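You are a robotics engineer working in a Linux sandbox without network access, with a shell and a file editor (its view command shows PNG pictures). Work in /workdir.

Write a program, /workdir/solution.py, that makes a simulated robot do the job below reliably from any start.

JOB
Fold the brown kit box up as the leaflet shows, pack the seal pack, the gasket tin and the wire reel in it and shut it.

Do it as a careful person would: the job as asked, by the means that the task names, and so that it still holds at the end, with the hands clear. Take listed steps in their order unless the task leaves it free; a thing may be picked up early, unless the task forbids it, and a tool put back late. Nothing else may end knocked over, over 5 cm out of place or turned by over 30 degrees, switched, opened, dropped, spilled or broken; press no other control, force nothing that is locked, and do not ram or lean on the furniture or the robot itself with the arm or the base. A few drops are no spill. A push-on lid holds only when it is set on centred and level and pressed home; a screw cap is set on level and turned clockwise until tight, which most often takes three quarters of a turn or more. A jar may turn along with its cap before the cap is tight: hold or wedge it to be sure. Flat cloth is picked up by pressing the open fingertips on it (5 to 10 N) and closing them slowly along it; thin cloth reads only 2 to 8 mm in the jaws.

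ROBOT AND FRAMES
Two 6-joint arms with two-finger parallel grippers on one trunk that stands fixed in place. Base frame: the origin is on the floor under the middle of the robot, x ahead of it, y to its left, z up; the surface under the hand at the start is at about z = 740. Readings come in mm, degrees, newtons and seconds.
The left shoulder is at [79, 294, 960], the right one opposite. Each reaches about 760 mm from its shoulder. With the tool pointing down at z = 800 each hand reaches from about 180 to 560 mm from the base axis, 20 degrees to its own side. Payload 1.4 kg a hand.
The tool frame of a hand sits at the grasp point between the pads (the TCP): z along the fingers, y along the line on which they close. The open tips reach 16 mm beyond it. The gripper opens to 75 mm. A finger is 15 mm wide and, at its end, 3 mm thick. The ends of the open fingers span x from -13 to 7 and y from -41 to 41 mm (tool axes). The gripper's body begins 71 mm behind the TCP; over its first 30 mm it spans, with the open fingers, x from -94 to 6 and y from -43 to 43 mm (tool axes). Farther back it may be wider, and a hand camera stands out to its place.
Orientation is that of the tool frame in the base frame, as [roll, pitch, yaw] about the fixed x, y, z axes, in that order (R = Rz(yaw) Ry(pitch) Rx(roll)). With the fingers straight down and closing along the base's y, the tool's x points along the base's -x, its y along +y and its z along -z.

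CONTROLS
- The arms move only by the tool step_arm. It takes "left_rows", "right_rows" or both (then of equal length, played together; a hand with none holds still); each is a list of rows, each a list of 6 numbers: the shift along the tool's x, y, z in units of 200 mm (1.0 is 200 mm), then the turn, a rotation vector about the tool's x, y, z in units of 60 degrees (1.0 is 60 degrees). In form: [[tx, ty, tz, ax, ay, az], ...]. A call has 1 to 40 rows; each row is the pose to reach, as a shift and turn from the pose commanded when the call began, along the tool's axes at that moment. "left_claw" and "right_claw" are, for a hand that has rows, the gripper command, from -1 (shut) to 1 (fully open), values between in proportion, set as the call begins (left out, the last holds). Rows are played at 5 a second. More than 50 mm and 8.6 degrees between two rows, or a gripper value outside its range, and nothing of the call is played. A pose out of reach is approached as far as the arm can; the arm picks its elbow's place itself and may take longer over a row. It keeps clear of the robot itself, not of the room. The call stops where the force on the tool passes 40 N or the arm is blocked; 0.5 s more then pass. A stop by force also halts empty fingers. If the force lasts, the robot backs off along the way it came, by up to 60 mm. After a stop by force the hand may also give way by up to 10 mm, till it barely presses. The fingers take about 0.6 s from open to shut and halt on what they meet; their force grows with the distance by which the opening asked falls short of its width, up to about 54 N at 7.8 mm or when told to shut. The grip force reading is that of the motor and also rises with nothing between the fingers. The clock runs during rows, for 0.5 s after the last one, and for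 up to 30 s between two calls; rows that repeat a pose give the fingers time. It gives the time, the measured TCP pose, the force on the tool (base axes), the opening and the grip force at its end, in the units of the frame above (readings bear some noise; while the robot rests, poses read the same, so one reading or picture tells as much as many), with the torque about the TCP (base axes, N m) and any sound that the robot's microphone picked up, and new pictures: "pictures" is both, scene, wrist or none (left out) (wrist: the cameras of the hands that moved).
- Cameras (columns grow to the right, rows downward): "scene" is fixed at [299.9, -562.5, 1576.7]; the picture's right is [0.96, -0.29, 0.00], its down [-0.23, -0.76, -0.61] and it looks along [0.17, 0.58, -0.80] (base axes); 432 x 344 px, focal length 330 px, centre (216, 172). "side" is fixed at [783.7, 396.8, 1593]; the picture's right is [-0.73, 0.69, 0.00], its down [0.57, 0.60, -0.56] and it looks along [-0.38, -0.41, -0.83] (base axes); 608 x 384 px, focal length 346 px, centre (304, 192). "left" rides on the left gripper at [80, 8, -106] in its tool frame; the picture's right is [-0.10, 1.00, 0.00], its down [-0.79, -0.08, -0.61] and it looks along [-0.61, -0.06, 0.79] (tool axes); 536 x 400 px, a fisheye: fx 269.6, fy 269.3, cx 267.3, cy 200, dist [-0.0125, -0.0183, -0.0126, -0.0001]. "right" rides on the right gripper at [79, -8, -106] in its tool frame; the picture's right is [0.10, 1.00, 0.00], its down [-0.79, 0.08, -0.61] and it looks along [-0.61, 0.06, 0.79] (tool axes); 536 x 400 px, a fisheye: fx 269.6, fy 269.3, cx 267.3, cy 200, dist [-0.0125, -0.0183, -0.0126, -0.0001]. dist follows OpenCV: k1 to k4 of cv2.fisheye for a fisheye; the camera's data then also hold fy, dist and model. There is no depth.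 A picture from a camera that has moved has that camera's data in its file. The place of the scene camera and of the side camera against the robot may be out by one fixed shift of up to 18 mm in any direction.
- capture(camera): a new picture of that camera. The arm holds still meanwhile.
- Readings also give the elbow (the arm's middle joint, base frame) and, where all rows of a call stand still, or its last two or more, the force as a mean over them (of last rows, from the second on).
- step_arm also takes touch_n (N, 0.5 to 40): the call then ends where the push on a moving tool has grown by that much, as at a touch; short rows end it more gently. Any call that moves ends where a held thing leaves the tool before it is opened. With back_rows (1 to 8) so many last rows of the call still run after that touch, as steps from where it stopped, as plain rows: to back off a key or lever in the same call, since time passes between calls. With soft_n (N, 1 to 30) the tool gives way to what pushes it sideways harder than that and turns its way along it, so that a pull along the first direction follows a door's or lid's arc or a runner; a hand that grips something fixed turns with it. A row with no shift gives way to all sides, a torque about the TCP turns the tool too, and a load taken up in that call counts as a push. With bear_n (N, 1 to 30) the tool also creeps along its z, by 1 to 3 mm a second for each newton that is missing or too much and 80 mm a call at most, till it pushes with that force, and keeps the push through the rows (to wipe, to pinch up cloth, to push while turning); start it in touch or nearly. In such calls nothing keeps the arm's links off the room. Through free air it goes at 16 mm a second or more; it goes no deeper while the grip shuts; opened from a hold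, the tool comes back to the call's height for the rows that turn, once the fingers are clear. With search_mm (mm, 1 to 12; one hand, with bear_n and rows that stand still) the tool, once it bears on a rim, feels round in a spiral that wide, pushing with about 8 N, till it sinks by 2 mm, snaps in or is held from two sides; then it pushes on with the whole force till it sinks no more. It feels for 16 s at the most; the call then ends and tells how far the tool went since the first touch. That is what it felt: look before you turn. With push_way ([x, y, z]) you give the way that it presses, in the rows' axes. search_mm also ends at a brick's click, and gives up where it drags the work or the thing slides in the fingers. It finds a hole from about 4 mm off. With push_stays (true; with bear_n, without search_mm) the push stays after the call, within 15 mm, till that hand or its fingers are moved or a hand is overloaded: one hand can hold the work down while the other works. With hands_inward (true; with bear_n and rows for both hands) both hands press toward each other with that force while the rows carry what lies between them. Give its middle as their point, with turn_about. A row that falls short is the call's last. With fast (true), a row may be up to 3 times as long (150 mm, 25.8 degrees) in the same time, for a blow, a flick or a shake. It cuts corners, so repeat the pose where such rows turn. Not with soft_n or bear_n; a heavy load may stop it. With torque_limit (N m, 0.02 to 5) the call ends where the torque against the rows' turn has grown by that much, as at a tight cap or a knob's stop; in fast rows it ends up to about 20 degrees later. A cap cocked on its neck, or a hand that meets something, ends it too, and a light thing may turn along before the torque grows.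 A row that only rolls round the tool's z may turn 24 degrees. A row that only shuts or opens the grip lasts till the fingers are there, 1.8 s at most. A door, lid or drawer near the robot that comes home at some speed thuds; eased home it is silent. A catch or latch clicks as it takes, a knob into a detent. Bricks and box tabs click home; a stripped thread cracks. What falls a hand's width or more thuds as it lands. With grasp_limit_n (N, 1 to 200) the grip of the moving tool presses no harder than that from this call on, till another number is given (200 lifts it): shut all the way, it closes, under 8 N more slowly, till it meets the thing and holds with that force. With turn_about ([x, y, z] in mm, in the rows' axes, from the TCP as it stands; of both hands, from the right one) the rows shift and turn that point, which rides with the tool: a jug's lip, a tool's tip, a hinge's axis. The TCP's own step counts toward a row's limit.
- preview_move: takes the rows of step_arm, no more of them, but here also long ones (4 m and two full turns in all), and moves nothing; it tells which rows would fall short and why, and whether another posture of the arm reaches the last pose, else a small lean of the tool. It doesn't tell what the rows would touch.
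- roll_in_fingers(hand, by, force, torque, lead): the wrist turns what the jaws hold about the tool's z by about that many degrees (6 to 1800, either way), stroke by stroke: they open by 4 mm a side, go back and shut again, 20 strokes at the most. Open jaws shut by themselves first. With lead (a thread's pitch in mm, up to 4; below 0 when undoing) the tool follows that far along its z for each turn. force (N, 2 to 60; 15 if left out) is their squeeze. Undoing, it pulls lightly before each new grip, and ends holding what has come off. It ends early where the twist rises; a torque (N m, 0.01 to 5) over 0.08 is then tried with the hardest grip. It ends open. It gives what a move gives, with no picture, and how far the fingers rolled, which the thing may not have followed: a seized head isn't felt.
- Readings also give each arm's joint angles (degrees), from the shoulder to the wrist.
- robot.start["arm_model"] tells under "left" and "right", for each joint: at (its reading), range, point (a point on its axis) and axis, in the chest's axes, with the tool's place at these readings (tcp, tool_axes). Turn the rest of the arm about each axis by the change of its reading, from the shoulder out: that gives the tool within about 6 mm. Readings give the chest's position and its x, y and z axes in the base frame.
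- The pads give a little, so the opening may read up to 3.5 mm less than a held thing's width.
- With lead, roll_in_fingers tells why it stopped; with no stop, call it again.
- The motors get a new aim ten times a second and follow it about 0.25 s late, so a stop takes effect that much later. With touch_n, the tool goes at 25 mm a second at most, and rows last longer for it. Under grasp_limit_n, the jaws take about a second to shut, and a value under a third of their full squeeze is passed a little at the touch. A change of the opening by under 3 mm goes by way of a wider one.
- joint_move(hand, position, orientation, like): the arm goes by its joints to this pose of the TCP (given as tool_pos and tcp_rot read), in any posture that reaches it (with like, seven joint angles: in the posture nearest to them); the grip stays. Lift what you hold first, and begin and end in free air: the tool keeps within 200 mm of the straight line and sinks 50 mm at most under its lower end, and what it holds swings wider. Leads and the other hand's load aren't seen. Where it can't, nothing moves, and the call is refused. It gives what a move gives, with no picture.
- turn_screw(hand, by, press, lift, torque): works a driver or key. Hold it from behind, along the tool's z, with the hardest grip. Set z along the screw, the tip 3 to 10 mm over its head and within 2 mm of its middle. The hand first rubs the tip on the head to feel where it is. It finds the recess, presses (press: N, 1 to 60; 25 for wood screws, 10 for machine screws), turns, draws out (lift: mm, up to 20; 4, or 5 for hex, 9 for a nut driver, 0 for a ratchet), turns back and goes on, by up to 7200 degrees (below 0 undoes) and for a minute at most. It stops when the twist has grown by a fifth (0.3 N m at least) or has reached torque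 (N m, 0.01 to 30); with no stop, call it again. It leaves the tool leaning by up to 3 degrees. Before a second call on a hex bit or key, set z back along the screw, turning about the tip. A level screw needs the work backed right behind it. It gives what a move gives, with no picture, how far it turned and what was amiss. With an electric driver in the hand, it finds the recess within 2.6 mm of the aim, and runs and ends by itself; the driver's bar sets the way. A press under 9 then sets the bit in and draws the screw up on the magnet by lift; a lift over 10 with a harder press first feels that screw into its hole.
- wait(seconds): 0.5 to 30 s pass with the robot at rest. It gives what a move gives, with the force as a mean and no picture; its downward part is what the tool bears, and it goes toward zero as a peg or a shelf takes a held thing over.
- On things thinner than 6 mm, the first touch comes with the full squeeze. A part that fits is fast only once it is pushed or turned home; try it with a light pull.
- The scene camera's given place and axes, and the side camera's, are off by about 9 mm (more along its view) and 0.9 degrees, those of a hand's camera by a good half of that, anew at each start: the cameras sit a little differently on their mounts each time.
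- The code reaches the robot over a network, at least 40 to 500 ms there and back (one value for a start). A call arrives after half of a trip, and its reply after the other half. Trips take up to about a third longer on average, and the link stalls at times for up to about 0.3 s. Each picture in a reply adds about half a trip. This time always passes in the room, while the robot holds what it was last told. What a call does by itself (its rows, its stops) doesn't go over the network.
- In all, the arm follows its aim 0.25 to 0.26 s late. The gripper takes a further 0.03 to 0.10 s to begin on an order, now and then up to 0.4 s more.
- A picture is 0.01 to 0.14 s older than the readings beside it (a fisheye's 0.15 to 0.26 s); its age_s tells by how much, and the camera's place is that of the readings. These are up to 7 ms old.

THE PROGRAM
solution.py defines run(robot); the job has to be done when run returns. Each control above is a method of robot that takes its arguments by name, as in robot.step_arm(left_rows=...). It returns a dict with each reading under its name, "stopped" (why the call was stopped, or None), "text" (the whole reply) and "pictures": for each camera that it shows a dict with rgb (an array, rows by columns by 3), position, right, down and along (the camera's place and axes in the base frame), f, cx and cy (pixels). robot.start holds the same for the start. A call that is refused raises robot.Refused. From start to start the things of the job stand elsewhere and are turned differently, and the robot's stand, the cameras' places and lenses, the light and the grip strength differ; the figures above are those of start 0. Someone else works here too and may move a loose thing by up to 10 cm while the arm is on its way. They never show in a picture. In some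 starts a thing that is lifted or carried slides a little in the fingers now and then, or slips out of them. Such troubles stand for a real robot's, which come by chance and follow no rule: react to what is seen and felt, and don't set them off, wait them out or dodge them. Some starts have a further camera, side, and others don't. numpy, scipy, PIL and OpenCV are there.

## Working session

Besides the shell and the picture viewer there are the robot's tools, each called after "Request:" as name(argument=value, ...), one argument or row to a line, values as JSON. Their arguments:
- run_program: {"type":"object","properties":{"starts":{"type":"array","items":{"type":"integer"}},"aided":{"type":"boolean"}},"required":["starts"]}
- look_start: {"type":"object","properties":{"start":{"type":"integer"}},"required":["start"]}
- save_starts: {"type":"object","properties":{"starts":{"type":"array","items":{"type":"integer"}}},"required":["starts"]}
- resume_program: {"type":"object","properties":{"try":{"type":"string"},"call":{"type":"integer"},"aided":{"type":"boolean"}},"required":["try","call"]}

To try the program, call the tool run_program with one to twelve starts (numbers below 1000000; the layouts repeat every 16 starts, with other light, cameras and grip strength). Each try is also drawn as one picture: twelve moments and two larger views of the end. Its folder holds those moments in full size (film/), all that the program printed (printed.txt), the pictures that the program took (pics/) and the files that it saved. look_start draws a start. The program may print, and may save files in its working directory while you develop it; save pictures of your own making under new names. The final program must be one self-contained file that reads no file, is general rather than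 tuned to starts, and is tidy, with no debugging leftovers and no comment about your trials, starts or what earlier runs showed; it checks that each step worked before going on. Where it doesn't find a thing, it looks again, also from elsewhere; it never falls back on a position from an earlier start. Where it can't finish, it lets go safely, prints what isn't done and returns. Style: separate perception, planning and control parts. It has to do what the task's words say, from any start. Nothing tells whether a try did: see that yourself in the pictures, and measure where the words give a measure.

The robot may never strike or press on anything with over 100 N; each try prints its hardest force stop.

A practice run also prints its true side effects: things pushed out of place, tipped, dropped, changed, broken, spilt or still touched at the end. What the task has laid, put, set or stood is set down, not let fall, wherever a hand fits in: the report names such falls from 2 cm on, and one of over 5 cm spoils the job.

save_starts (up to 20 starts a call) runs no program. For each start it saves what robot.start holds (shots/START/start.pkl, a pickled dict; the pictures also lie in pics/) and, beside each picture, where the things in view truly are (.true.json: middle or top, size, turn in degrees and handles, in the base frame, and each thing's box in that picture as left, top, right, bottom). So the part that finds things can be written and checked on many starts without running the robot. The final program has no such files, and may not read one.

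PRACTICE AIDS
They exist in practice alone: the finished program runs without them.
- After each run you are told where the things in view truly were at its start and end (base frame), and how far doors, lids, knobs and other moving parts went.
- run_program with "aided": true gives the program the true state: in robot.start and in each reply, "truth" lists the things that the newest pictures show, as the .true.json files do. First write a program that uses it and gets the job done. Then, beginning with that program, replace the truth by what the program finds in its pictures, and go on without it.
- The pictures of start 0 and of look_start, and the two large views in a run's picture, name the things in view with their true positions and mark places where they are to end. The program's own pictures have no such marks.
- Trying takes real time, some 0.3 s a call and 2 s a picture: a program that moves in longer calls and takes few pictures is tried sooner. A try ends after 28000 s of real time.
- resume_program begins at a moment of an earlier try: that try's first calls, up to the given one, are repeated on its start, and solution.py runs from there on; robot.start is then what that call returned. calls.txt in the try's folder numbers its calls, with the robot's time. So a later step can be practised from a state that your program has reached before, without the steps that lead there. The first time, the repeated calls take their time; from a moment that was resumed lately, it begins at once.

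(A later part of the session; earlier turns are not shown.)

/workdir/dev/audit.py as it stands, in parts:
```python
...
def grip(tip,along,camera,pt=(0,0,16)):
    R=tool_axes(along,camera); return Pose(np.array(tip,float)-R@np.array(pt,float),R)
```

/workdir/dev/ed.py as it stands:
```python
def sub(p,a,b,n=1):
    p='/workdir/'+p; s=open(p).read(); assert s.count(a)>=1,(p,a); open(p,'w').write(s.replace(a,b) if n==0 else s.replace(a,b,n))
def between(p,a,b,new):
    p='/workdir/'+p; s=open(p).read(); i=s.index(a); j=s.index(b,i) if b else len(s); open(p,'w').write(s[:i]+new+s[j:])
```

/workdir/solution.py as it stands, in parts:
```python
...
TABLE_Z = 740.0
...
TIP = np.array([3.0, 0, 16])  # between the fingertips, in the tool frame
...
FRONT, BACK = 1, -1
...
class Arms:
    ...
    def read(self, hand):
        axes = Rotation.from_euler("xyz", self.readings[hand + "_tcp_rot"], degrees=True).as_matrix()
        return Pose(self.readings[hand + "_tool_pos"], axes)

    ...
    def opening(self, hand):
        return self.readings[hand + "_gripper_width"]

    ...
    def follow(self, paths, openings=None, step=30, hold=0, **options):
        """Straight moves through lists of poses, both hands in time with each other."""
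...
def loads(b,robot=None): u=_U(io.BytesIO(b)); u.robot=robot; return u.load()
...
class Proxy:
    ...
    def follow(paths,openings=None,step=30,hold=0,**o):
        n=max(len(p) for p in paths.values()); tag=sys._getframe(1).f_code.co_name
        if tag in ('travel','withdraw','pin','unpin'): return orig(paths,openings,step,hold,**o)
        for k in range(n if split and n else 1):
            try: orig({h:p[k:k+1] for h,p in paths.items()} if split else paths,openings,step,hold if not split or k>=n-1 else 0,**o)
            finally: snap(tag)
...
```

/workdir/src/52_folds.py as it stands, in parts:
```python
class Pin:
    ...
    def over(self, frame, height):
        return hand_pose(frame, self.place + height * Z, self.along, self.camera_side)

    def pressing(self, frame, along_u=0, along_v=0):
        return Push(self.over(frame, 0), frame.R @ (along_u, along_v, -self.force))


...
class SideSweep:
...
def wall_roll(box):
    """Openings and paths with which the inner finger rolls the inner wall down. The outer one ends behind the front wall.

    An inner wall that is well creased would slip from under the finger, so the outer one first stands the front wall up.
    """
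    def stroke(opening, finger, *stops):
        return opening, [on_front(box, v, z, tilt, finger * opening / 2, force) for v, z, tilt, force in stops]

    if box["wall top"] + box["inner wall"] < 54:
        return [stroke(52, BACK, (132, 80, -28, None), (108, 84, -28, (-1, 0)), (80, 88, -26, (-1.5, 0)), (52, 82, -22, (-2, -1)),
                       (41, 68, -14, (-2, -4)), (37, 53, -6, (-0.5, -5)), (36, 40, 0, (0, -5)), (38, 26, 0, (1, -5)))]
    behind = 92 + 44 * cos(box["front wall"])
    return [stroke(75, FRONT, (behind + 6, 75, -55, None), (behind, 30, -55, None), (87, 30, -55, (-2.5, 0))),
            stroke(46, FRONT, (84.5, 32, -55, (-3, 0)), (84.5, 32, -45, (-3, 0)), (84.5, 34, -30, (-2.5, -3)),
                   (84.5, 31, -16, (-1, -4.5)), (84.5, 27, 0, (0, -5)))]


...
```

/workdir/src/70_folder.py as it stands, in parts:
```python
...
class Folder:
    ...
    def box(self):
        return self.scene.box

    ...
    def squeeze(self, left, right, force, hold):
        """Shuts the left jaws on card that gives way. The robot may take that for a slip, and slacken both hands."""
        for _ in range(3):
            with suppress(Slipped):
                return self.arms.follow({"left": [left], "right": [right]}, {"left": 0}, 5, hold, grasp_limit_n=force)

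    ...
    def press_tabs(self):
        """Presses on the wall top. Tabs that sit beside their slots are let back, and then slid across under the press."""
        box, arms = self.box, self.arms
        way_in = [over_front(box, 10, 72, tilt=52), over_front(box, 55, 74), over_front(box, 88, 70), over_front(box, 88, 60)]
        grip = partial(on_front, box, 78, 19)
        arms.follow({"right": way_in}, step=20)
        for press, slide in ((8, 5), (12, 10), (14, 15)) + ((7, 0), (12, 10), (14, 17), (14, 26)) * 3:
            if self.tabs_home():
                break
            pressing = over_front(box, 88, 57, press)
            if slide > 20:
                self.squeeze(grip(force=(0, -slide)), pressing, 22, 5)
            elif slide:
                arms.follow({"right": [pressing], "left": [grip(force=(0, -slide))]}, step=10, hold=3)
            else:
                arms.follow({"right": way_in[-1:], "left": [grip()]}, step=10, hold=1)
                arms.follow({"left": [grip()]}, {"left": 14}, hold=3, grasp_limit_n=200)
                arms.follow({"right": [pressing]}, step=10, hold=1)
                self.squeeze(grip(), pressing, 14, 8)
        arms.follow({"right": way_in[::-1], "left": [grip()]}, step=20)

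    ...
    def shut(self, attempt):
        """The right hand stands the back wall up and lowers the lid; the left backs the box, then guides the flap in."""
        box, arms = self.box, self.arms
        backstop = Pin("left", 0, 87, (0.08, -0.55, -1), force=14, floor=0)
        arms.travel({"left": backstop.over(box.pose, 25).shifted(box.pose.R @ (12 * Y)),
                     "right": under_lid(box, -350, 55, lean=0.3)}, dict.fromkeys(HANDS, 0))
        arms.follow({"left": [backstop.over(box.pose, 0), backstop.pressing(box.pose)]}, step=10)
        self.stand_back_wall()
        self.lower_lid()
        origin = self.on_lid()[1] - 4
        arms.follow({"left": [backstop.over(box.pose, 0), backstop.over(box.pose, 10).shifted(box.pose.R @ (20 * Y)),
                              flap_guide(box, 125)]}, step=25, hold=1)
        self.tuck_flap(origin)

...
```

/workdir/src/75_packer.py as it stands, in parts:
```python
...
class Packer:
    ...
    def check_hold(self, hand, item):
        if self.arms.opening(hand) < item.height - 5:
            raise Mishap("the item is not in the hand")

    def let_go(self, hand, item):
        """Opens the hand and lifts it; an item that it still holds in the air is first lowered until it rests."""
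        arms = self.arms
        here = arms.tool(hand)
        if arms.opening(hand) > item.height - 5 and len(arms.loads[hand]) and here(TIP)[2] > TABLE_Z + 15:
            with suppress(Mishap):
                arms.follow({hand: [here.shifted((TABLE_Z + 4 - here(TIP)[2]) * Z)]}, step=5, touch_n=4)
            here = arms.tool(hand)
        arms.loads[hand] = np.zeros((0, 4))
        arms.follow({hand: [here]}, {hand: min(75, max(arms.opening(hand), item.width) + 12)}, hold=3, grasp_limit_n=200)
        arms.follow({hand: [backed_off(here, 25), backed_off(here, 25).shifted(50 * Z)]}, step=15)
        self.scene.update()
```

```bash
cd /workdir; cat > /tmp/ed1.py <<'EOF'
exec(open('dev/ed.py').read())
sub('src/70_folder.py','''((8, 5), (12, 10), (14, 15)) + ((7, 0)''','''((8, 5), (12, 10), (14, 15), (14, 20)) + ((7, 0)''')
sub('src/70_folder.py','''            if slide > 20:
                self.squeeze(grip(force=(0, -slide)), pressing, 22, 5)
            elif slide:
''','''            if slide:
''')
sub('src/52_folds.py','''    if box["wall top"] + box["inner wall"] < 54:
        return [stroke(52, BACK, (132, 80, -28, None), (108, 84, -28, (-1, 0)), (80, 88, -26, (-1.5, 0)), (52, 82, -22, (-2, -1)),
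                       (41, 68, -14, (-2, -4)), (37, 53, -6, (-0.5, -5)), (36, 40, 0, (0, -5)), (38, 26, 0, (1, -5)))]
''','''    down = (36, 40, 0, (0, -5)), (38, 26, 0, (1, -5))
    if box["front wall"] > 85:
        return [stroke(52, BACK, (42, 95, 0, None), (41, 53, 0, (0, -4)), *down)]
    if box["wall top"] + box["inner wall"] < 54:
        return [stroke(52, BACK, (132, 80, -28, None), (108, 84, -28, (-1, 0)), (80, 88, -26, (-1.5, 0)), (52, 82, -22, (-2, -1)),
                       (41, 68, -14, (-2, -4)), (37, 53, -6, (-0.5, -5)), *down)]
''')
sub('src/70_folder.py','''arms.follow({"left": [backstop.over(box.pose, 0), backstop.pressing(box.pose)]}, step=10)''',
'''arms.follow({"left": [backstop.over(box.pose, 8), backstop.over(box.pose, 0), backstop.pressing(box.pose)]}, step=6)''')
sub('src/75_packer.py','''        if arms.opening(hand) > item.height - 5 and len(arms.loads[hand]) and here(TIP)[2] > TABLE_Z + 15:
            with suppress(Mishap):
''','''        if len(arms.loads[hand]) and here(TIP)[2] > TABLE_Z + 15:
            with suppress(Mishap):
                arms.follow({hand: [here]}, {hand: 0}, hold=5, grasp_limit_n=self.SQUEEZE)
                self.check_hold(hand, item)
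''')
EOF
python3 /tmp/ed1.py; python3 dev/mk.py; python3 -c "import ast;ast.parse(open('solution.py').read())"; head -50 solution.py; cat dev/mk.py; ls runs | tail -15; df -h . | tail -1
```

```text
import math
from collections import namedtuple
from contextlib import contextmanager, suppress
from functools import cached_property, partial

import cv2
import numpy as np
from scipy.optimize import least_squares, lsq_linear
from scipy.spatial.transform import Rotation

HANDS = ("left", "right")
TABLE_Z = 740.0
X, Y, Z = np.eye(3)
TIP = np.array([3.0, 0, 16])  # between the fingertips, in the tool frame


def other_hand(hand):
    return HANDS[1 - HANDS.index(hand)]


# ---------------------------------------------------------------- geometry

def vec(*values):
    return np.array(values, float)


def unit(v):
    v = np.asarray(v, float)
    return v / np.linalg.norm(v)


def sin(degrees):
    return math.sin(math.radians(degrees))


def cos(degrees):
    return math.cos(math.radians(degrees))


def turn(axis, degrees):
    """Rotation matrix about a unit axis."""
    x, y, z = axis
    k = np.array([[0, -z, y], [z, 0, -x], [-y, x, 0]])
    return np.eye(3) + sin(degrees) * k + (1 - cos(degrees)) * (k @ k)


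def from_rotvec(degrees):
    angle = math.sqrt(degrees[0] ** 2 + degrees[1] ** 2 + degrees[2] ** 2)
    return turn(np.asarray(degrees) / angle, angle) if angle > 1e-9 else np.eye(3)

import sys,glob,base64,zlib
# mk.py [exp.py [state.pkl...]]   (no argument: the final program)
s=''.join(open(f).read() for f in sorted(glob.glob('/workdir/src/*.py')))
if len(sys.argv)>1:
    s+=open('/workdir/dev/rig.py').read()
    if len(sys.argv)>2: s+='\nSTATE=zlib.decompress(base64.b64decode(%r))\n'%base64.b64encode(zlib.compress(open(sys.argv[2],'rb').read()))
    s+=open(sys.argv[1]).read()
compile(s,'s','exec'); open('/workdir/solution.py','w').write(s)
070_start37
070_start42
071_start12
072_start20
072_start24
072_start30
072_start31
072_start33
072_start37
072_start38
072_start42
072_start43
072_start44
072_start45
072_start50
/dev/vda        252G  7.4G   74G  10% /
```

Request:
run_program(
  starts=[51,52,53,54,55,56,57,58,59,60,61,62],
)

```text
start 51: the program ran to its end; ended at 1092 s after 421 calls; force stops 0; side effects: none; picture: runs/073_start51/film.png
truly, at the start (base frame, mm): brown kit box middle [386.0, -195.0, 741.0], turned 149.0 degrees; seal pack middle [330.0, 199.0, 750.0], turned 167.0 degrees; brown kit box inside top [386.0, -196.0, 743.0], turned 149.0 degrees; gasket tin middle [448.0, 172.0, 749.0], turned -145.0 degrees; wire reel middle [262.0, -565.0, 749.0], turned -54.0 degrees; brown kit box back wall middle [332.0, -286.0, 741.0], turned to -0.0 degrees (shut 90.0, open 0.0); brown kit box lid middle [279.0, -372.0, 741.0], turned to -0.0 degrees (shut 90.0, open 0.0); brown kit box right lid wing middle [191.0, -323.0, 741.0], turned to 0.0 degrees (shut 90.0, open 0.0); brown kit box right back ear middle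 [237.0, -228.0, 741.0], turned to 0.0 degrees (shut 90.0, open 0.0); brown kit box left lid wing middle [364.0, -427.0, 741.0], turned to 0.0 degrees (shut 90.0, open 0.0); brown kit box left back ear middle [427.0, -342.0, 741.0], turned to 0.0 degrees (shut 90.0, open 0.0); brown kit box lid flap middle [230.0, -455.0, 741.0], turned to 0.0 degrees (shut 90.0, open 0.0); brown kit box right front ear middle [347.0, -45.0, 741.0], turned to -0.0 degrees (shut 90.0, open 0.0); brown kit box right side middle [291.0, -137.0, 741.0], turned to 0.0 degrees (shut 90.0, open 0.0); brown kit box left side middle [482.0, -252.0, 741.0], turned to 0.0 degrees (shut 90.0, open 0.0); brown kit box wall top middle [456.0, -80.0, 741.0], turned to -0.0 degrees (shut 90.0, open 0.0)
truly, at the end (base frame, mm): brown kit box middle [425.0, 18.0, 741.0], turned 178.0 degrees; seal pack middle [393.0, 44.0, 753.0], turned 178.0 degrees; gasket tin middle [463.0, 46.0, 752.0], turned 12.0 degrees; wire reel middle [435.0, -18.0, 752.0], turned 43.0 degrees; scrap tray middle [380.0, 335.0, 752.0], turned -90.0 degrees; brown kit box wall top middle [428.0, 96.0, 791.0], turned to 80.0 degrees (shut 90.0, open 0.0); brown kit box right front ear middle [371.0, 98.0, 766.0], turned to 89.6 degrees (shut 90.0, open 0.0); brown kit box front wall middle [428.0, 100.0, 766.0], turned to 89.5 degrees (shut 90.0, open 0.0); brown kit box inner wall middle [428.0, 92.0, 768.0], turned to 99.0 degrees (shut 90.0, open 0.0); brown kit box lid flap middle [428.0, 88.0, 764.0], turned to 84.9 degrees (shut 90.0, open 0.0); brown kit box back wall middle [422.0, -65.0, 766.0], turned to 87.6 degrees (shut 90.0, open 0.0); brown kit box right back ear middle [363.0, -58.0, 766.0], turned to 89.6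 degrees (shut 90.0, open 0.0); brown kit box left front ear middle [485.0, 94.0, 766.0], turned to 89.6 degrees (shut 90.0, open 0.0); brown kit box left back ear middle [481.0, -63.0, 766.0], turned to 89.5 degrees (shut 90.0, open 0.0); brown kit box right side middle [338.0, 21.0, 766.0], turned to 89.7 degrees (shut 90.0, open 0.0); brown kit box lid middle [425.0, 11.0, 787.0], turned to 94.8 degrees (shut 90.0, open 0.0)
truly, parts that move: brown kit box back wall turns from 90 (shut) to 0 (open) degrees: -0 at the start, -0.1 to 90.5 on the way, 87.6 at the end; brown kit box lid turns from 90 (shut) to 0 (open) degrees: -0 at the start, -0.1 to 94.8 on the way, 94.8 at the end; brown kit box right lid wing turns from 90 (shut) to 0 (open) degrees: 0 at the start, 0 to 154.5 on the way, 91.8 at the end; brown kit box right back ear turns from 90 (shut) to 0 (open) degrees: 0 at the start, -5.9 to 154.3 on the way, 89.6 at the end; brown kit box left lid wing turns from 90 (shut) to 0 (open) degrees: 0 at the start, 0 to 156.2 on the way, 92.9 at the end; brown kit box left back ear turns from 90 (shut) to 0 (open) degrees: 0 at the start, -2.6 to 155.6 on the way, 89.5 at the end; brown kit box lid flap turns from 90 (shut) to 0 (open) degrees: 0 at the start, -15.7 to 112.5 on the way, 84.9 at the end; brown kit box right front ear turns from 90 (shut) to 0 (open) degrees: -0 at the start, -6 to 148.2 on the way, 89.6 at the end

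start 52: the program ran to its end; ended at 964 s after 433 calls; force stops 0; side effects: none; picture: runs/073_start52/film.png
truly, at the start (base frame, mm): brown kit box middle [385.0, 93.0, 741.0], turned -169.0 degrees; seal pack middle [265.0, 358.0, 750.0], turned 80.0 degrees; brown kit box inside top [385.0, 91.0, 743.0], turned -169.0 degrees; gasket tin middle [521.0, 286.0, 749.0], turned 124.0 degrees; wire reel middle [289.0, -296.0, 749.0], turned 158.0 degrees; brown kit box right back ear middle [295.0, -31.0, 741.0], turned to 0.0 degrees (shut 90.0, open 0.0); brown kit box inner wall middle [355.0, 252.0, 741.0], turned to 0.0 degrees (shut 90.0, open 0.0); brown kit box wall top middle [360.0, 225.0, 741.0], turned to -0.0 degrees (shut 90.0, open 0.0); brown kit box front wall middle [365.0, 198.0, 741.0], turned to -0.0 degrees (shut 90.0, open 0.0); brown kit box right front ear middle [256.0, 178.0, 741.0], turned to -0.0 degrees (shut 90.0, open 0.0); brown kit box right lid wing middle [325.0, -132.0, 741.0], turned to 0.0 degrees (shut 90.0, open 0.0); brown kit box right side middle [276.0, 73.0, 741.0], turned to 0.0 degrees (shut 90.0, open 0.0); brown kit box back wall middle [405.0, -11.0, 741.0], turned to -0.0 degrees (shut 90.0, open 0.0); brown kit box lid middle [423.0, -111.0, 741.0], turned to 0.0 degrees (shut 90.0, open 0.0); brown kit box left front ear middle [474.0, 219.0, 741.0], turned to -0.0 degrees (shut 90.0, open 0.0); brown kit box left side middle [494.0, 114.0, 741.0], turned to 0.0 degrees (shut 90.0, open 0.0)
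truly, at the end (base frame, mm): brown kit box middle [421.0, 44.0, 741.0], turned 179.0 degrees; seal pack middle [387.0, 72.0, 753.0], turned -2.0 degrees; gasket tin middle [458.0, 73.0, 752.0], turned 120.0 degrees; wire reel middle [435.0, 5.0, 752.0], turned 155.0 degrees; brown kit box wall top middle [423.0, 122.0, 791.0], turned to 77.9 degrees (shut 90.0, open 0.0); brown kit box right front ear middle [365.0, 123.0, 766.0], turned to 89.6 degrees (shut 90.0, open 0.0); brown kit box front wall middle [423.0, 126.0, 766.0], turned to 89.6 degrees (shut 90.0, open 0.0); brown kit box inner wall middle [423.0, 118.0, 768.0], turned to 101.1 degrees (shut 90.0, open 0.0); brown kit box lid flap middle [423.0, 114.0, 764.0], turned to 85.2 degrees (shut 90.0, open 0.0); brown kit box left front ear middle [480.0, 121.0, 766.0], turned to 89.6 degrees (shut 90.0, open 0.0); brown kit box lid middle [421.0, 37.0, 787.0], turned to 94.6 degrees (shut 90.0, open 0.0); brown kit box right side middle [334.0, 46.0, 766.0], turned to 89.7 degrees (shut 90.0, open 0.0); brown kit box right lid wing middle [339.0, 41.0, 768.0], turned to 91.2 degrees (shut 90.0, open 0.0); brown kit box right back ear middle [360.0, -33.0, 766.0], turned to 90.7 degrees (shut 90.0, open 0.0); brown kit box back wall middle [419.0, -39.0, 766.0], turned to 87.8 degrees (shut 90.0, open 0.0); brown kit box left back ear middle [478.0, -35.0, 766.0], turned to 90.7 degrees (shut 90.0, open 0.0)
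truly, parts that move: brown kit box right back ear turns from 90 (shut) to 0 (open) degrees: 0 at the start, -6.8 to 154 on the way, 90.7 at the end; brown kit box inner wall turns from 90 (shut) to 0 (open) degrees: 0 at the start, 0 to 126.8 on the way, 101.1 at the end; brown kit box wall top turns from 90 (shut) to 0 (open) degrees: -0 at the start, -0 to 79.9 on the way, 77.9 at the end; brown kit box front wall turns from 90 (shut) to 0 (open) degrees: -0 at the start, -0.1 to 93.9 on the way, 89.6 at the end; brown kit box right front ear turns from 90 (shut) to 0 (open) degrees: -0 at the start, -6.8 to 146.6 on the way, 89.6 at the end; brown kit box right lid wing turns from 90 (shut) to 0 (open) degrees: 0 at the start, 0 to 154.6 on the way, 91.2 at the end; brown kit box right side turns from 90 (shut) to 0 (open) degrees: 0 at the start, 0 to 137.8 on the way, 89.7 at the end; brown kit box back wall turns from 90 (shut) to 0 (open) degrees: -0 at the start, -1.5 to 90.5 on the way, 87.8 at the end

start 53: the program ran to its end; ended at 990 s after 437 calls; force stops 0; side effects: none; picture: runs/073_start53/film.png
truly, at the start (base frame, mm): brown kit box middle [474.0, -52.0, 741.0], turned 157.0 degrees; seal pack middle [512.0, 242.0, 750.0], turned 68.0 degrees; brown kit box inside top [473.0, -53.0, 743.0], turned 157.0 degrees; gasket tin middle [400.0, 180.0, 749.0], turned 57.0 degrees; wire reel middle [448.0, -413.0, 749.0], turned -43.0 degrees; brown kit box lid middle [392.0, -242.0, 741.0], turned to -0.0 degrees (shut 90.0, open 0.0); brown kit box right lid wing middle [298.0, -205.0, 741.0], turned to 0.0 degrees (shut 90.0, open 0.0); brown kit box right front ear middle [414.0, 91.0, 741.0], turned to -0.0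 degrees (shut 90.0, open 0.0); brown kit box back wall middle [432.0, -150.0, 741.0], turned to -0.0 degrees (shut 90.0, open 0.0); brown kit box right side middle [372.0, -8.0, 741.0], turned to -0.0 degrees (shut 90.0, open 0.0); brown kit box lid flap middle [354.0, -331.0, 741.0], turned to 0.0 degrees (shut 90.0, open 0.0); brown kit box left lid wing middle [483.0, -285.0, 741.0], turned to 0.0 degrees (shut 90.0, open 0.0); brown kit box right back ear middle [330.0, -105.0, 741.0], turned to 0.0 degrees (shut 90.0, open 0.0); brown kit box left back ear middle [534.0, -193.0, 741.0], turned to 0.0 degrees (shut 90.0, open 0.0); brown kit box front wall middle [516.0, 46.0, 741.0], turned to -0.0 degrees (shut 90.0, open 0.0); brown kit box wall top middle [527.0, 71.0, 741.0], turned to -0.0 degrees (shut 90.0, open 0.0)
truly, at the end (base frame, mm): brown kit box middle [457.0, 41.0, 741.0], turned 177.0 degrees; seal pack middle [428.0, 70.0, 753.0], turned -4.0 degrees; brown kit box inside top [457.0, 40.0, 743.0], turned 177.0 degrees; gasket tin middle [499.0, 69.0, 752.0], turned 32.0 degrees; wire reel middle [468.0, 4.0, 752.0], turned -148.0 degrees; brown kit box right front ear middle [405.0, 123.0, 766.0], turned to 89.6 degrees (shut 90.0, open 0.0); brown kit box wall top middle [462.0, 120.0, 791.0], turned to 78.3 degrees (shut 90.0, open 0.0); brown kit box front wall middle [462.0, 123.0, 766.0], turned to 89.5 degrees (shut 90.0, open 0.0); brown kit box inner wall middle [462.0, 116.0, 768.0], turned to 100.7 degrees (shut 90.0, open 0.0); brown kit box lid flap middle [461.0, 111.0, 764.0], turned to 85.0 degrees (shut 90.0, open 0.0); brown kit box left front ear middle [519.0, 116.0, 766.0], turned to 89.6 degrees (shut 90.0, open 0.0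); brown kit box right side middle [371.0, 47.0, 766.0], turned to 89.7 degrees (shut 90.0, open 0.0); brown kit box right lid wing middle [376.0, 42.0, 768.0], turned to 91.1 degrees (shut 90.0, open 0.0); brown kit box right back ear middle [394.0, -33.0, 766.0], turned to 90.1 degrees (shut 90.0, open 0.0); brown kit box lid middle [457.0, 34.0, 787.0], turned to 94.8 degrees (shut 90.0, open 0.0); brown kit box back wall middle [452.0, -41.0, 766.0], turned to 87.6 degrees (shut 90.0, open 0.0)
truly, parts that move: brown kit box lid turns from 90 (shut) to 0 (open) degrees: -0 at the start, -0 to 94.8 on the way, 94.8 at the end; brown kit box right lid wing turns from 90 (shut) to 0 (open) degrees: 0 at the start, 0 to 154.4 on the way, 91.1 at the end; brown kit box right front ear turns from 90 (shut) to 0 (open) degrees: -0 at the start, -5 to 146.9 on the way, 89.6 at the end; brown kit box back wall turns from 90 (shut) to 0 (open) degrees: -0 at the start, -3.2 to 90.5 on the way, 87.6 at the end; brown kit box right side turns from 90 (shut) to 0 (open) degrees: -0 at the start, -0 to 137 on the way, 89.7 at the end; brown kit box lid flap turns from 90 (shut) to 0 (open) degrees: 0 at the start, -15.9 to 113.2 on the way, 85 at the end; brown kit box left lid wing turns from 90 (shut) to 0 (open) degrees: 0 at the start, 0 to 156.5 on the way, 92.7 at the end; brown kit box right back ear turns from 90 (shut) to 0 (open) degrees: 0 at the start, -5 to 154.9 on the way, 90.1 at the end

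start 54: the program ran to its end; ended at 1057 s after 407 calls; force stops 0; side effects: none; picture: runs/073_start54/film.png
truly, at the start (base frame, mm): brown kit box middle [422.0, -48.0, 741.0], turned -167.0 degrees; seal pack middle [295.0, 268.0, 750.0], turned -109.0 degrees; brown kit box inside top [423.0, -50.0, 743.0], turned -167.0 degrees; gasket tin middle [499.0, 295.0, 749.0], turned 12.0 degrees; wire reel middle [388.0, -380.0, 749.0], turned 29.0 degrees; brown kit box right side middle [314.0, -74.0, 741.0], turned to 0.0 degrees (shut 90.0, open 0.0); brown kit box inner wall middle [385.0, 109.0, 741.0], turned to 0.0 degrees (shut 90.0, open 0.0); brown kit box wall top middle [391.0, 82.0, 741.0], turned to -0.0 degrees (shut 90.0, open 0.0); brown kit box right front ear middle [289.0, 31.0, 741.0], turned to -0.0 degrees (shut 90.0, open 0.0); brown kit box front wall middle [398.0, 55.0, 741.0], turned to -0.0 degrees (shut 90.0, open 0.0); brown kit box right back ear middle [339.0, -177.0, 741.0], turned to 0.0 degrees (shut 90.0, open 0.0); brown kit box left front ear middle [505.0, 82.0, 741.0], turned to -0.0 degrees (shut 90.0, open 0.0); brown kit box back wall middle [447.0, -151.0, 741.0], turned to -0.0 degrees (shut 90.0, open 0.0); brown kit box right lid wing middle [373.0, -276.0, 741.0], turned to 0.0 degrees (shut 90.0, open 0.0); brown kit box lid middle [471.0, -250.0, 741.0], turned to 0.0 degrees (shut 90.0, open 0.0); brown kit box left side middle [530.0, -22.0, 741.0], turned to 0.0 degrees (shut 90.0, open 0.0)
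truly, at the end (base frame, mm): brown kit box middle [417.0, 27.0, 741.0], turned 179.0 degrees; brown kit box inside top [417.0, 25.0, 743.0], turned 179.0 degrees; gasket tin middle [456.0, 58.0, 752.0], turned -47.0 degrees; wire reel middle [428.0, -11.0, 752.0], turned 90.0 degrees; brown kit box wall top middle [418.0, 105.0, 791.0], turned to 79.6 degrees (shut 90.0, open 0.0); brown kit box right front ear middle [361.0, 106.0, 766.0], turned to 89.6 degrees (shut 90.0, open 0.0); brown kit box front wall middle [418.0, 109.0, 766.0], turned to 89.5 degrees (shut 90.0, open 0.0); brown kit box inner wall middle [418.0, 102.0, 768.0], turned to 99.5 degrees (shut 90.0, open 0.0); brown kit box lid flap middle [418.0, 97.0, 764.0], turned to 85.1 degrees (shut 90.0, open 0.0); brown kit box left front ear middle [475.0, 105.0, 766.0], turned to 89.6 degrees (shut 90.0, open 0.0); brown kit box right back ear middle [357.0, -51.0, 766.0], turned to 90.0 degrees (shut 90.0, open 0.0); brown kit box back wall middle [416.0, -56.0, 766.0], turned to 87.6 degrees (shut 90.0, open 0.0); scrap tray middle [430.0, 435.0, 752.0], turned -90.0 degrees; brown kit box lid middle [417.0, 20.0, 787.0], turned to 94.7 degrees (shut 90.0, open 0.0); brown kit box left back ear middle [475.0, -52.0, 766.0], turned to 90.3 degrees (shut 90.0, open 0.0); brown kit box right side middle [330.0, 28.0, 766.0], turned to 89.7 degrees (shut 90.0, open 0.0)
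truly, parts that move: brown kit box right side turns from 90 (shut) to 0 (open) degrees: 0 at the start, 0 to 136.5 on the way, 89.7 at the end; brown kit box inner wall turns from 90 (shut) to 0 (open) degrees: 0 at the start, 0 to 108.1 on the way, 99.5 at the end; brown kit box wall top turns from 90 (shut) to 0 (open) degrees: -0 at the start, -0 to 89.9 on the way, 79.6 at the end; brown kit box right front ear turns from 90 (shut) to 0 (open) degrees: -0 at the start, -4 to 145 on the way, 89.6 at the end; brown kit box front wall turns from 90 (shut) to 0 (open) degrees: -0 at the start, -2.6 to 93 on the way, 89.5 at the end; brown kit box right back ear turns from 90 (shut) to 0 (open) degrees: 0 at the start, -4 to 153.2 on the way, 90 at the end; brown kit box left front ear turns from 90 (shut) to 0 (open) degrees: -0 at the start, -2.6 to 144.7 on the way, 89.6 at the end; brown kit box back wall turns from 90 (shut) to 0 (open) degrees: -0 at the start, -3.5 to 90.5 on the way, 87.6 at the end

start 55: the program ran to its end; ended at 932 s after 406 calls; force stops 0; side effects: none; picture: runs/073_start55/film.png
truly, at the start (base frame, mm): brown kit box middle [448.0, 60.0, 741.0], turned -160.0 degrees; seal pack middle [352.0, 328.0, 750.0], turned 34.0 degrees; brown kit box inside top [448.0, 58.0, 743.0], turned -160.0 degrees; gasket tin middle [470.0, 310.0, 749.0], turned -148.0 degrees; wire reel middle [490.0, -326.0, 749.0], turned 119.0 degrees; brown kit box right back ear middle [380.0, -78.0, 741.0], turned to 0.0 degrees (shut 90.0, open 0.0); brown kit box right side middle [344.0, 21.0, 741.0], turned to 0.0 degrees (shut 90.0, open 0.0); brown kit box right lid wing middle [426.0, -173.0, 741.0], turned to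 0.0 degrees (shut 90.0, open 0.0); brown kit box back wall middle [485.0, -40.0, 741.0], turned to -0.0 degrees (shut 90.0, open 0.0); brown kit box inner wall middle [392.0, 211.0, 741.0], turned to 0.0 degrees (shut 90.0, open 0.0); brown kit box wall top middle [401.0, 185.0, 741.0], turned to -0.0 degrees (shut 90.0, open 0.0); brown kit box right front ear middle [306.0, 122.0, 741.0], turned to -0.0 degrees (shut 90.0, open 0.0); brown kit box front wall middle [411.0, 159.0, 741.0], turned to -0.0 degrees (shut 90.0, open 0.0); brown kit box lid middle [520.0, -135.0, 741.0], turned to 0.0 degrees (shut 90.0, open 0.0); brown kit box left front ear middle [515.0, 199.0, 741.0], turned to -0.0 degrees (shut 90.0, open 0.0); brown kit box lid flap middle [553.0, -225.0, 741.0], turned to 0.0 degrees (shut 90.0, open 0.0)
truly, at the end (base frame, mm): brown kit box middle [422.0, 35.0, 741.0], turned 177.0 degrees; seal pack middle [388.0, 62.0, 753.0], turned -2.0 degrees; brown kit box inside top [422.0, 33.0, 743.0], turned 177.0 degrees; gasket tin middle [460.0, 63.0, 752.0], turned -175.0 degrees; wire reel middle [432.0, 0.0, 752.0], turned -167.0 degrees; brown kit box wall top middle [426.0, 113.0, 791.0], turned to 78.9 degrees (shut 90.0, open 0.0); brown kit box right front ear middle [368.0, 116.0, 766.0], turned to 89.6 degrees (shut 90.0, open 0.0); brown kit box front wall middle [426.0, 116.0, 766.0], turned to 89.5 degrees (shut 90.0, open 0.0); brown kit box inner wall middle [426.0, 109.0, 768.0], turned to 100.1 degrees (shut 90.0, open 0.0); brown kit box lid flap middle [425.0, 105.0, 764.0], turned to 85.0 degrees (shut 90.0, open 0.0); brown kit box left front ear middle [483.0, 110.0, 766.0], turned to 89.6 degrees (shut 90.0, open 0.0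); brown kit box back wall middle [418.0, -48.0, 766.0], turned to 87.6 degrees (shut 90.0, open 0.0); brown kit box right back ear middle [359.0, -41.0, 766.0], turned to 89.7 degrees (shut 90.0, open 0.0); brown kit box lid middle [421.0, 28.0, 787.0], turned to 94.8 degrees (shut 90.0, open 0.0); brown kit box right side middle [335.0, 39.0, 766.0], turned to 89.8 degrees (shut 90.0, open 0.0); brown kit box right lid wing middle [340.0, 34.0, 768.0], turned to 91.6 degrees (shut 90.0, open 0.0)
truly, parts that move: brown kit box right back ear turns from 90 (shut) to 0 (open) degrees: 0 at the start, -4.7 to 155 on the way, 89.7 at the end; brown kit box right side turns from 90 (shut) to 0 (open) degrees: 0 at the start, 0 to 136.8 on the way, 89.8 at the end; brown kit box right lid wing turns from 90 (shut) to 0 (open) degrees: 0 at the start, 0 to 155.6 on the way, 91.6 at the end; brown kit box back wall turns from 90 (shut) to 0 (open) degrees: -0 at the start, -2.7 to 90.5 on the way, 87.6 at the end; brown kit box inner wall turns from 90 (shut) to 0 (open) degrees: 0 at the start, 0 to 108.9 on the way, 100.1 at the end; brown kit box wall top turns from 90 (shut) to 0 (open) degrees: -0 at the start, -0 to 80.3 on the way, 78.9 at the end; brown kit box right front ear turns from 90 (shut) to 0 (open) degrees: -0 at the start, -4.7 to 145.7 on the way, 89.6 at the end; brown kit box front wall turns from 90 (shut) to 0 (open) degrees: -0 at the start, -0.1 to 93 on the way, 89.5 at the end

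start 56: the program ran to its end; ended at 1002 s after 443 calls; force stops 0; side effects: none; picture: runs/073_start56/film.png
truly, at the start (base frame, mm): brown kit box middle [412.0, -82.0, 741.0], turned -174.0 degrees; seal pack middle [423.0, 163.0, 750.0], turned 98.0 degrees; brown kit box inside top [412.0, -84.0, 743.0], turned -174.0 degrees; gasket tin middle [561.0, 121.0, 749.0], turned 148.0 degrees; wire reel middle [429.0, -482.0, 749.0], turned -59.0 degrees; brown kit box right back ear middle [313.0, -200.0, 741.0], turned to 0.0 degrees (shut 90.0, open 0.0); brown kit box back wall middle [424.0, -188.0, 741.0], turned to -0.0 degrees (shut 90.0, open 0.0); brown kit box right lid wing middle [335.0, -303.0, 741.0], turned to 0.0 degrees (shut 90.0, open 0.0); brown kit box right side middle [302.0, -95.0, 741.0], turned to 0.0 degrees (shut 90.0, open 0.0); brown kit box lid middle [435.0, -288.0, 741.0], turned to 0.0 degrees (shut 90.0, open 0.0); brown kit box left back ear middle [534.0, -175.0, 741.0], turned to 0.0 degrees (shut 90.0, open 0.0); brown kit box lid flap middle [445.0, -384.0, 741.0], turned to 0.0 degrees (shut 90.0, open 0.0); brown kit box left lid wing middle [535.0, -281.0, 741.0], turned to 0.0 degrees (shut 90.0, open 0.0); diaphragm middle [420.0, 525.0, 751.0], turned -90.0 degrees; brown kit box right front ear middle [290.0, 12.0, 741.0], turned to -0.0 degrees (shut 90.0, open 0.0); brown kit box left side middle [523.0, -70.0, 741.0], turned to 0.0 degrees (shut 90.0, open 0.0)
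truly, at the end (base frame, mm): brown kit box middle [431.0, 35.0, 741.0], turned 180.0 degrees; seal pack middle [394.0, 64.0, 753.0], turned 180.0 degrees; brown kit box inside top [431.0, 33.0, 743.0], turned 180.0 degrees; gasket tin middle [469.0, 70.0, 752.0], turned -96.0 degrees; wire reel middle [441.0, 3.0, 752.0], turned -40.0 degrees; brown kit box wall top middle [431.0, 114.0, 791.0], turned to 79.7 degrees (shut 90.0, open 0.0); brown kit box right front ear middle [374.0, 114.0, 766.0], turned to 89.6 degrees (shut 90.0, open 0.0); brown kit box front wall middle [431.0, 117.0, 766.0], turned to 89.5 degrees (shut 90.0, open 0.0); brown kit box inner wall middle [431.0, 110.0, 768.0], turned to 99.7 degrees (shut 90.0, open 0.0); brown kit box lid flap middle [431.0, 106.0, 764.0], turned to 85.1 degrees (shut 90.0, open 0.0); brown kit box left front ear middle [489.0, 113.0, 766.0], turned to 89.6 degrees (shut 90.0, open 0.0); scrap tray middle [480.0, 385.0, 752.0], turned -90.0 degrees; brown kit box right back ear middle [371.0, -42.0, 766.0], turned to 90.9 degrees (shut 90.0, open 0.0); brown kit box back wall middle [430.0, -47.0, 766.0], turned to 88.1 degrees (shut 90.0, open 0.0); brown kit box lid middle [431.0, 29.0, 787.0], turned to 94.4 degrees (shut 90.0, open 0.0); brown kit box right side middle [344.0, 36.0, 766.0], turned to 89.7 degrees (shut 90.0, open 0.0)
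truly, parts that move: brown kit box right back ear turns from 90 (shut) to 0 (open) degrees: 0 at the start, -4.4 to 154 on the way, 90.9 at the end; brown kit box back wall turns from 90 (shut) to 0 (open) degrees: -0 at the start, -2.5 to 90.5 on the way, 88.1 at the end; brown kit box right lid wing turns from 90 (shut) to 0 (open) degrees: 0 at the start, 0 to 154.7 on the way, 91.6 at the end; brown kit box right side turns from 90 (shut) to 0 (open) degrees: 0 at the start, 0 to 136.7 on the way, 89.7 at the end; brown kit box lid turns from 90 (shut) to 0 (open) degrees: 0 at the start, 0 to 94.4 on the way, 94.4 at the end; brown kit box left back ear turns from 90 (shut) to 0 (open) degrees: 0 at the start, -2.7 to 154.7 on the way, 91 at the end; brown kit box lid flap turns from 90 (shut) to 0 (open) degrees: 0 at the start, -16.5 to 109.4 on the way, 85.1 at the end; brown kit box left lid wing turns from 90 (shut) to 0 (open) degrees: 0 at the start, 0 to 156.3 on the way, 92.8 at the end

start 57: the program ran to its end; ended at 948 s after 411 calls; force stops 0; side effects: none; picture: runs/073_start57/film.png
truly, at the start (base frame, mm): brown kit box middle [459.0, 9.0, 741.0], turned 172.0 degrees; seal pack middle [366.0, 333.0, 750.0], turned 47.0 degrees; brown kit box inside top [459.0, 8.0, 743.0], turned 172.0 degrees; gasket tin middle [537.0, 332.0, 749.0], turned -178.0 degrees; wire reel middle [438.0, -338.0, 749.0], turned -62.0 degrees; brown kit box right back ear middle [334.0, -80.0, 741.0], turned to 0.0 degrees (shut 90.0, open 0.0); brown kit box right lid wing middle [329.0, -185.0, 741.0], turned to 0.0 degrees (shut 90.0, open 0.0); brown kit box back wall middle [444.0, -96.0, 741.0], turned to -0.0 degrees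 (shut 90.0, open 0.0); brown kit box right side middle [349.0, 25.0, 741.0], turned to 0.0 degrees (shut 90.0, open 0.0); brown kit box right front ear middle [365.0, 131.0, 741.0], turned to -0.0 degrees (shut 90.0, open 0.0); brown kit box lid middle [430.0, -196.0, 741.0], turned to 0.0 degrees (shut 90.0, open 0.0); brown kit box inner wall middle [483.0, 169.0, 741.0], turned to 0.0 degrees (shut 90.0, open 0.0); brown kit box wall top middle [479.0, 142.0, 741.0], turned to -0.0 degrees (shut 90.0, open 0.0); brown kit box front wall middle [475.0, 114.0, 741.0], turned to -0.0 degrees (shut 90.0, open 0.0); brown kit box lid flap middle [416.0, -291.0, 741.0], turned to 0.0 degrees (shut 90.0, open 0.0); brown kit box left back ear middle [554.0, -111.0, 741.0], turned to 0.0 degrees (shut 90.0, open 0.0)
truly, at the end (base frame, mm): brown kit box middle [428.0, 29.0, 741.0], turned 176.0 degrees; seal pack middle [397.0, 58.0, 753.0], turned -4.0 degrees; brown kit box inside top [428.0, 27.0, 743.0], turned 176.0 degrees; gasket tin middle [469.0, 55.0, 752.0], turned 137.0 degrees; brown kit box wall top middle [434.0, 107.0, 791.0], turned to 78.1 degrees (shut 90.0, open 0.0); brown kit box right front ear middle [377.0, 112.0, 766.0], turned to 89.6 degrees (shut 90.0, open 0.0); brown kit box front wall middle [434.0, 111.0, 766.0], turned to 89.6 degrees (shut 90.0, open 0.0); brown kit box inner wall middle [434.0, 104.0, 768.0], turned to 100.9 degrees (shut 90.0, open 0.0); brown kit box lid flap middle [434.0, 99.0, 764.0], turned to 84.9 degrees (shut 90.0, open 0.0); brown kit box left front ear middle [491.0, 103.0, 766.0], turned to 89.6 degrees (shut 90.0, open 0.0); brown kit box back wall middle [422.0, -53.0, 766.0], turned to 87.6 degrees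 (shut 90.0, open 0.0); brown kit box right back ear middle [363.0, -45.0, 766.0], turned to 89.7 degrees (shut 90.0, open 0.0); brown kit box right side middle [342.0, 36.0, 766.0], turned to 89.7 degrees (shut 90.0, open 0.0); brown kit box right lid wing middle [347.0, 31.0, 768.0], turned to 91.8 degrees (shut 90.0, open 0.0); brown kit box lid middle [428.0, 22.0, 787.0], turned to 94.8 degrees (shut 90.0, open 0.0); brown kit box left back ear middle [481.0, -54.0, 766.0], turned to 89.6 degrees (shut 90.0, open 0.0)
truly, parts that move: brown kit box right back ear turns from 90 (shut) to 0 (open) degrees: 0 at the start, -5.6 to 153.5 on the way, 89.7 at the end; brown kit box right lid wing turns from 90 (shut) to 0 (open) degrees: 0 at the start, 0 to 155.6 on the way, 91.8 at the end; brown kit box back wall turns from 90 (shut) to 0 (open) degrees: -0 at the start, -3.3 to 90.5 on the way, 87.6 at the end; brown kit box right side turns from 90 (shut) to 0 (open) degrees: 0 at the start, 0 to 137.3 on the way, 89.7 at the end; brown kit box right front ear turns from 90 (shut) to 0 (open) degrees: -0 at the start, -5.6 to 145.9 on the way, 89.6 at the end; brown kit box lid turns from 90 (shut) to 0 (open) degrees: 0 at the start, 0 to 94.8 on the way, 94.8 at the end; brown kit box inner wall turns from 90 (shut) to 0 (open) degrees: 0 at the start, 0 to 111.2 on the way, 100.9 at the end; brown kit box wall top turns from 90 (shut) to 0 (open) degrees: -0 at the start, -0 to 80.3 on the way, 78.1 at the end

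start 58: the program ran to its end; ended at 1000 s after 448 calls; force stops 0; side effects: none; picture: runs/073_start58/film.png
truly, at the start (base frame, mm): brown kit box middle [475.0, 85.0, 741.0], turned -162.0 degrees; seal pack middle [419.0, 399.0, 750.0], turned 20.0 degrees; brown kit box inside top [476.0, 83.0, 743.0], turned -162.0 degrees; gasket tin middle [545.0, 319.0, 749.0], turned 176.0 degrees; wire reel middle [525.0, -344.0, 749.0], turned -146.0 degrees; brown kit box right back ear middle [402.0, -50.0, 741.0], turned to 0.0 degrees (shut 90.0, open 0.0); brown kit box right side middle [369.0, 51.0, 741.0], turned to 0.0 degrees (shut 90.0, open 0.0); brown kit box right lid wing middle [443.0, -147.0, 741.0], turned to 0.0 degrees (shut 90.0, open 0.0); brown kit box right front ear middle [336.0, 153.0, 741.0], turned to -0.0 degrees (shut 90.0, open 0.0); brown kit box back wall middle [508.0, -17.0, 741.0], turned to -0.0 degrees (shut 90.0, open 0.0); diaphragm middle [470.0, 625.0, 751.0], turned -90.0 degrees; ring nut middle [425.0, 720.0, 748.0], turned -90.0 degrees; scrap tray middle [530.0, 485.0, 752.0], turned -90.0 degrees; brown kit box lid middle [538.0, -113.0, 741.0], turned to 0.0 degrees (shut 90.0, open 0.0); brown kit box front wall middle [443.0, 186.0, 741.0], turned to -0.0 degrees (shut 90.0, open 0.0); brown kit box wall top middle [434.0, 212.0, 741.0], turned to -0.0 degrees (shut 90.0, open 0.0)
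truly, at the end (base frame, mm): brown kit box middle [452.0, 35.0, 741.0], turned 177.0 degrees; brown kit box inside top [452.0, 34.0, 743.0], turned 177.0 degrees; gasket tin middle [492.0, 64.0, 752.0], turned 34.0 degrees; wire reel middle [461.0, -3.0, 752.0], turned -98.0 degrees; brown kit box wall top middle [456.0, 114.0, 791.0], turned to 78.7 degrees (shut 90.0, open 0.0); brown kit box right front ear middle [399.0, 117.0, 766.0], turned to 89.6 degrees (shut 90.0, open 0.0); brown kit box front wall middle [456.0, 117.0, 766.0], turned to 89.5 degrees (shut 90.0, open 0.0); brown kit box inner wall middle [456.0, 110.0, 768.0], turned to 100.3 degrees (shut 90.0, open 0.0); brown kit box lid flap middle [456.0, 105.0, 764.0], turned to 84.9 degrees (shut 90.0, open 0.0); brown kit box left front ear middle [513.0, 111.0, 766.0], turned to 89.6 degrees (shut 90.0, open 0.0); brown kit box right back ear middle [389.0, -40.0, 766.0], turned to 89.6 degrees (shut 90.0, open 0.0); brown kit box right side middle [366.0, 40.0, 766.0], turned to 89.7 degrees (shut 90.0, open 0.0); brown kit box right lid wing middle [370.0, 35.0, 768.0], turned to 91.1 degrees (shut 90.0, open 0.0); brown kit box back wall middle [448.0, -47.0, 766.0], turned to 87.6 degrees (shut 90.0, open 0.0); brown kit box lid middle [452.0, 28.0, 787.0], turned to 94.8 degrees (shut 90.0, open 0.0); brown kit box left back ear middle [507.0, -46.0, 766.0], turned to 89.6 degrees (shut 90.0, open 0.0)
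truly, parts that move: brown kit box right back ear turns from 90 (shut) to 0 (open) degrees: 0 at the start, -5 to 154.9 on the way, 89.6 at the end; brown kit box right side turns from 90 (shut) to 0 (open) degrees: 0 at the start, 0 to 137 on the way, 89.7 at the end; brown kit box right lid wing turns from 90 (shut) to 0 (open) degrees: 0 at the start, 0 to 154.6 on the way, 91.1 at the end; brown kit box right front ear turns from 90 (shut) to 0 (open) degrees: -0 at the start, -5.1 to 146.5 on the way, 89.6 at the end; brown kit box back wall turns from 90 (shut) to 0 (open) degrees: -0 at the start, -2.5 to 90.5 on the way, 87.6 at the end; brown kit box lid turns from 90 (shut) to 0 (open) degrees: 0 at the start, 0 to 94.8 on the way, 94.8 at the end; brown kit box front wall turns from 90 (shut) to 0 (open) degrees: -0 at the start, -1.4 to 93 on the way, 89.5 at the end; brown kit box wall top turns from 90 (shut) to 0 (open) degrees: -0 at the start, -0 to 80.1 on the way, 78.7 at the end

start 59: the program ran to its end; ended at 1099 s after 434 calls; force stops 0; side effects: none; picture: runs/073_start59/film.png
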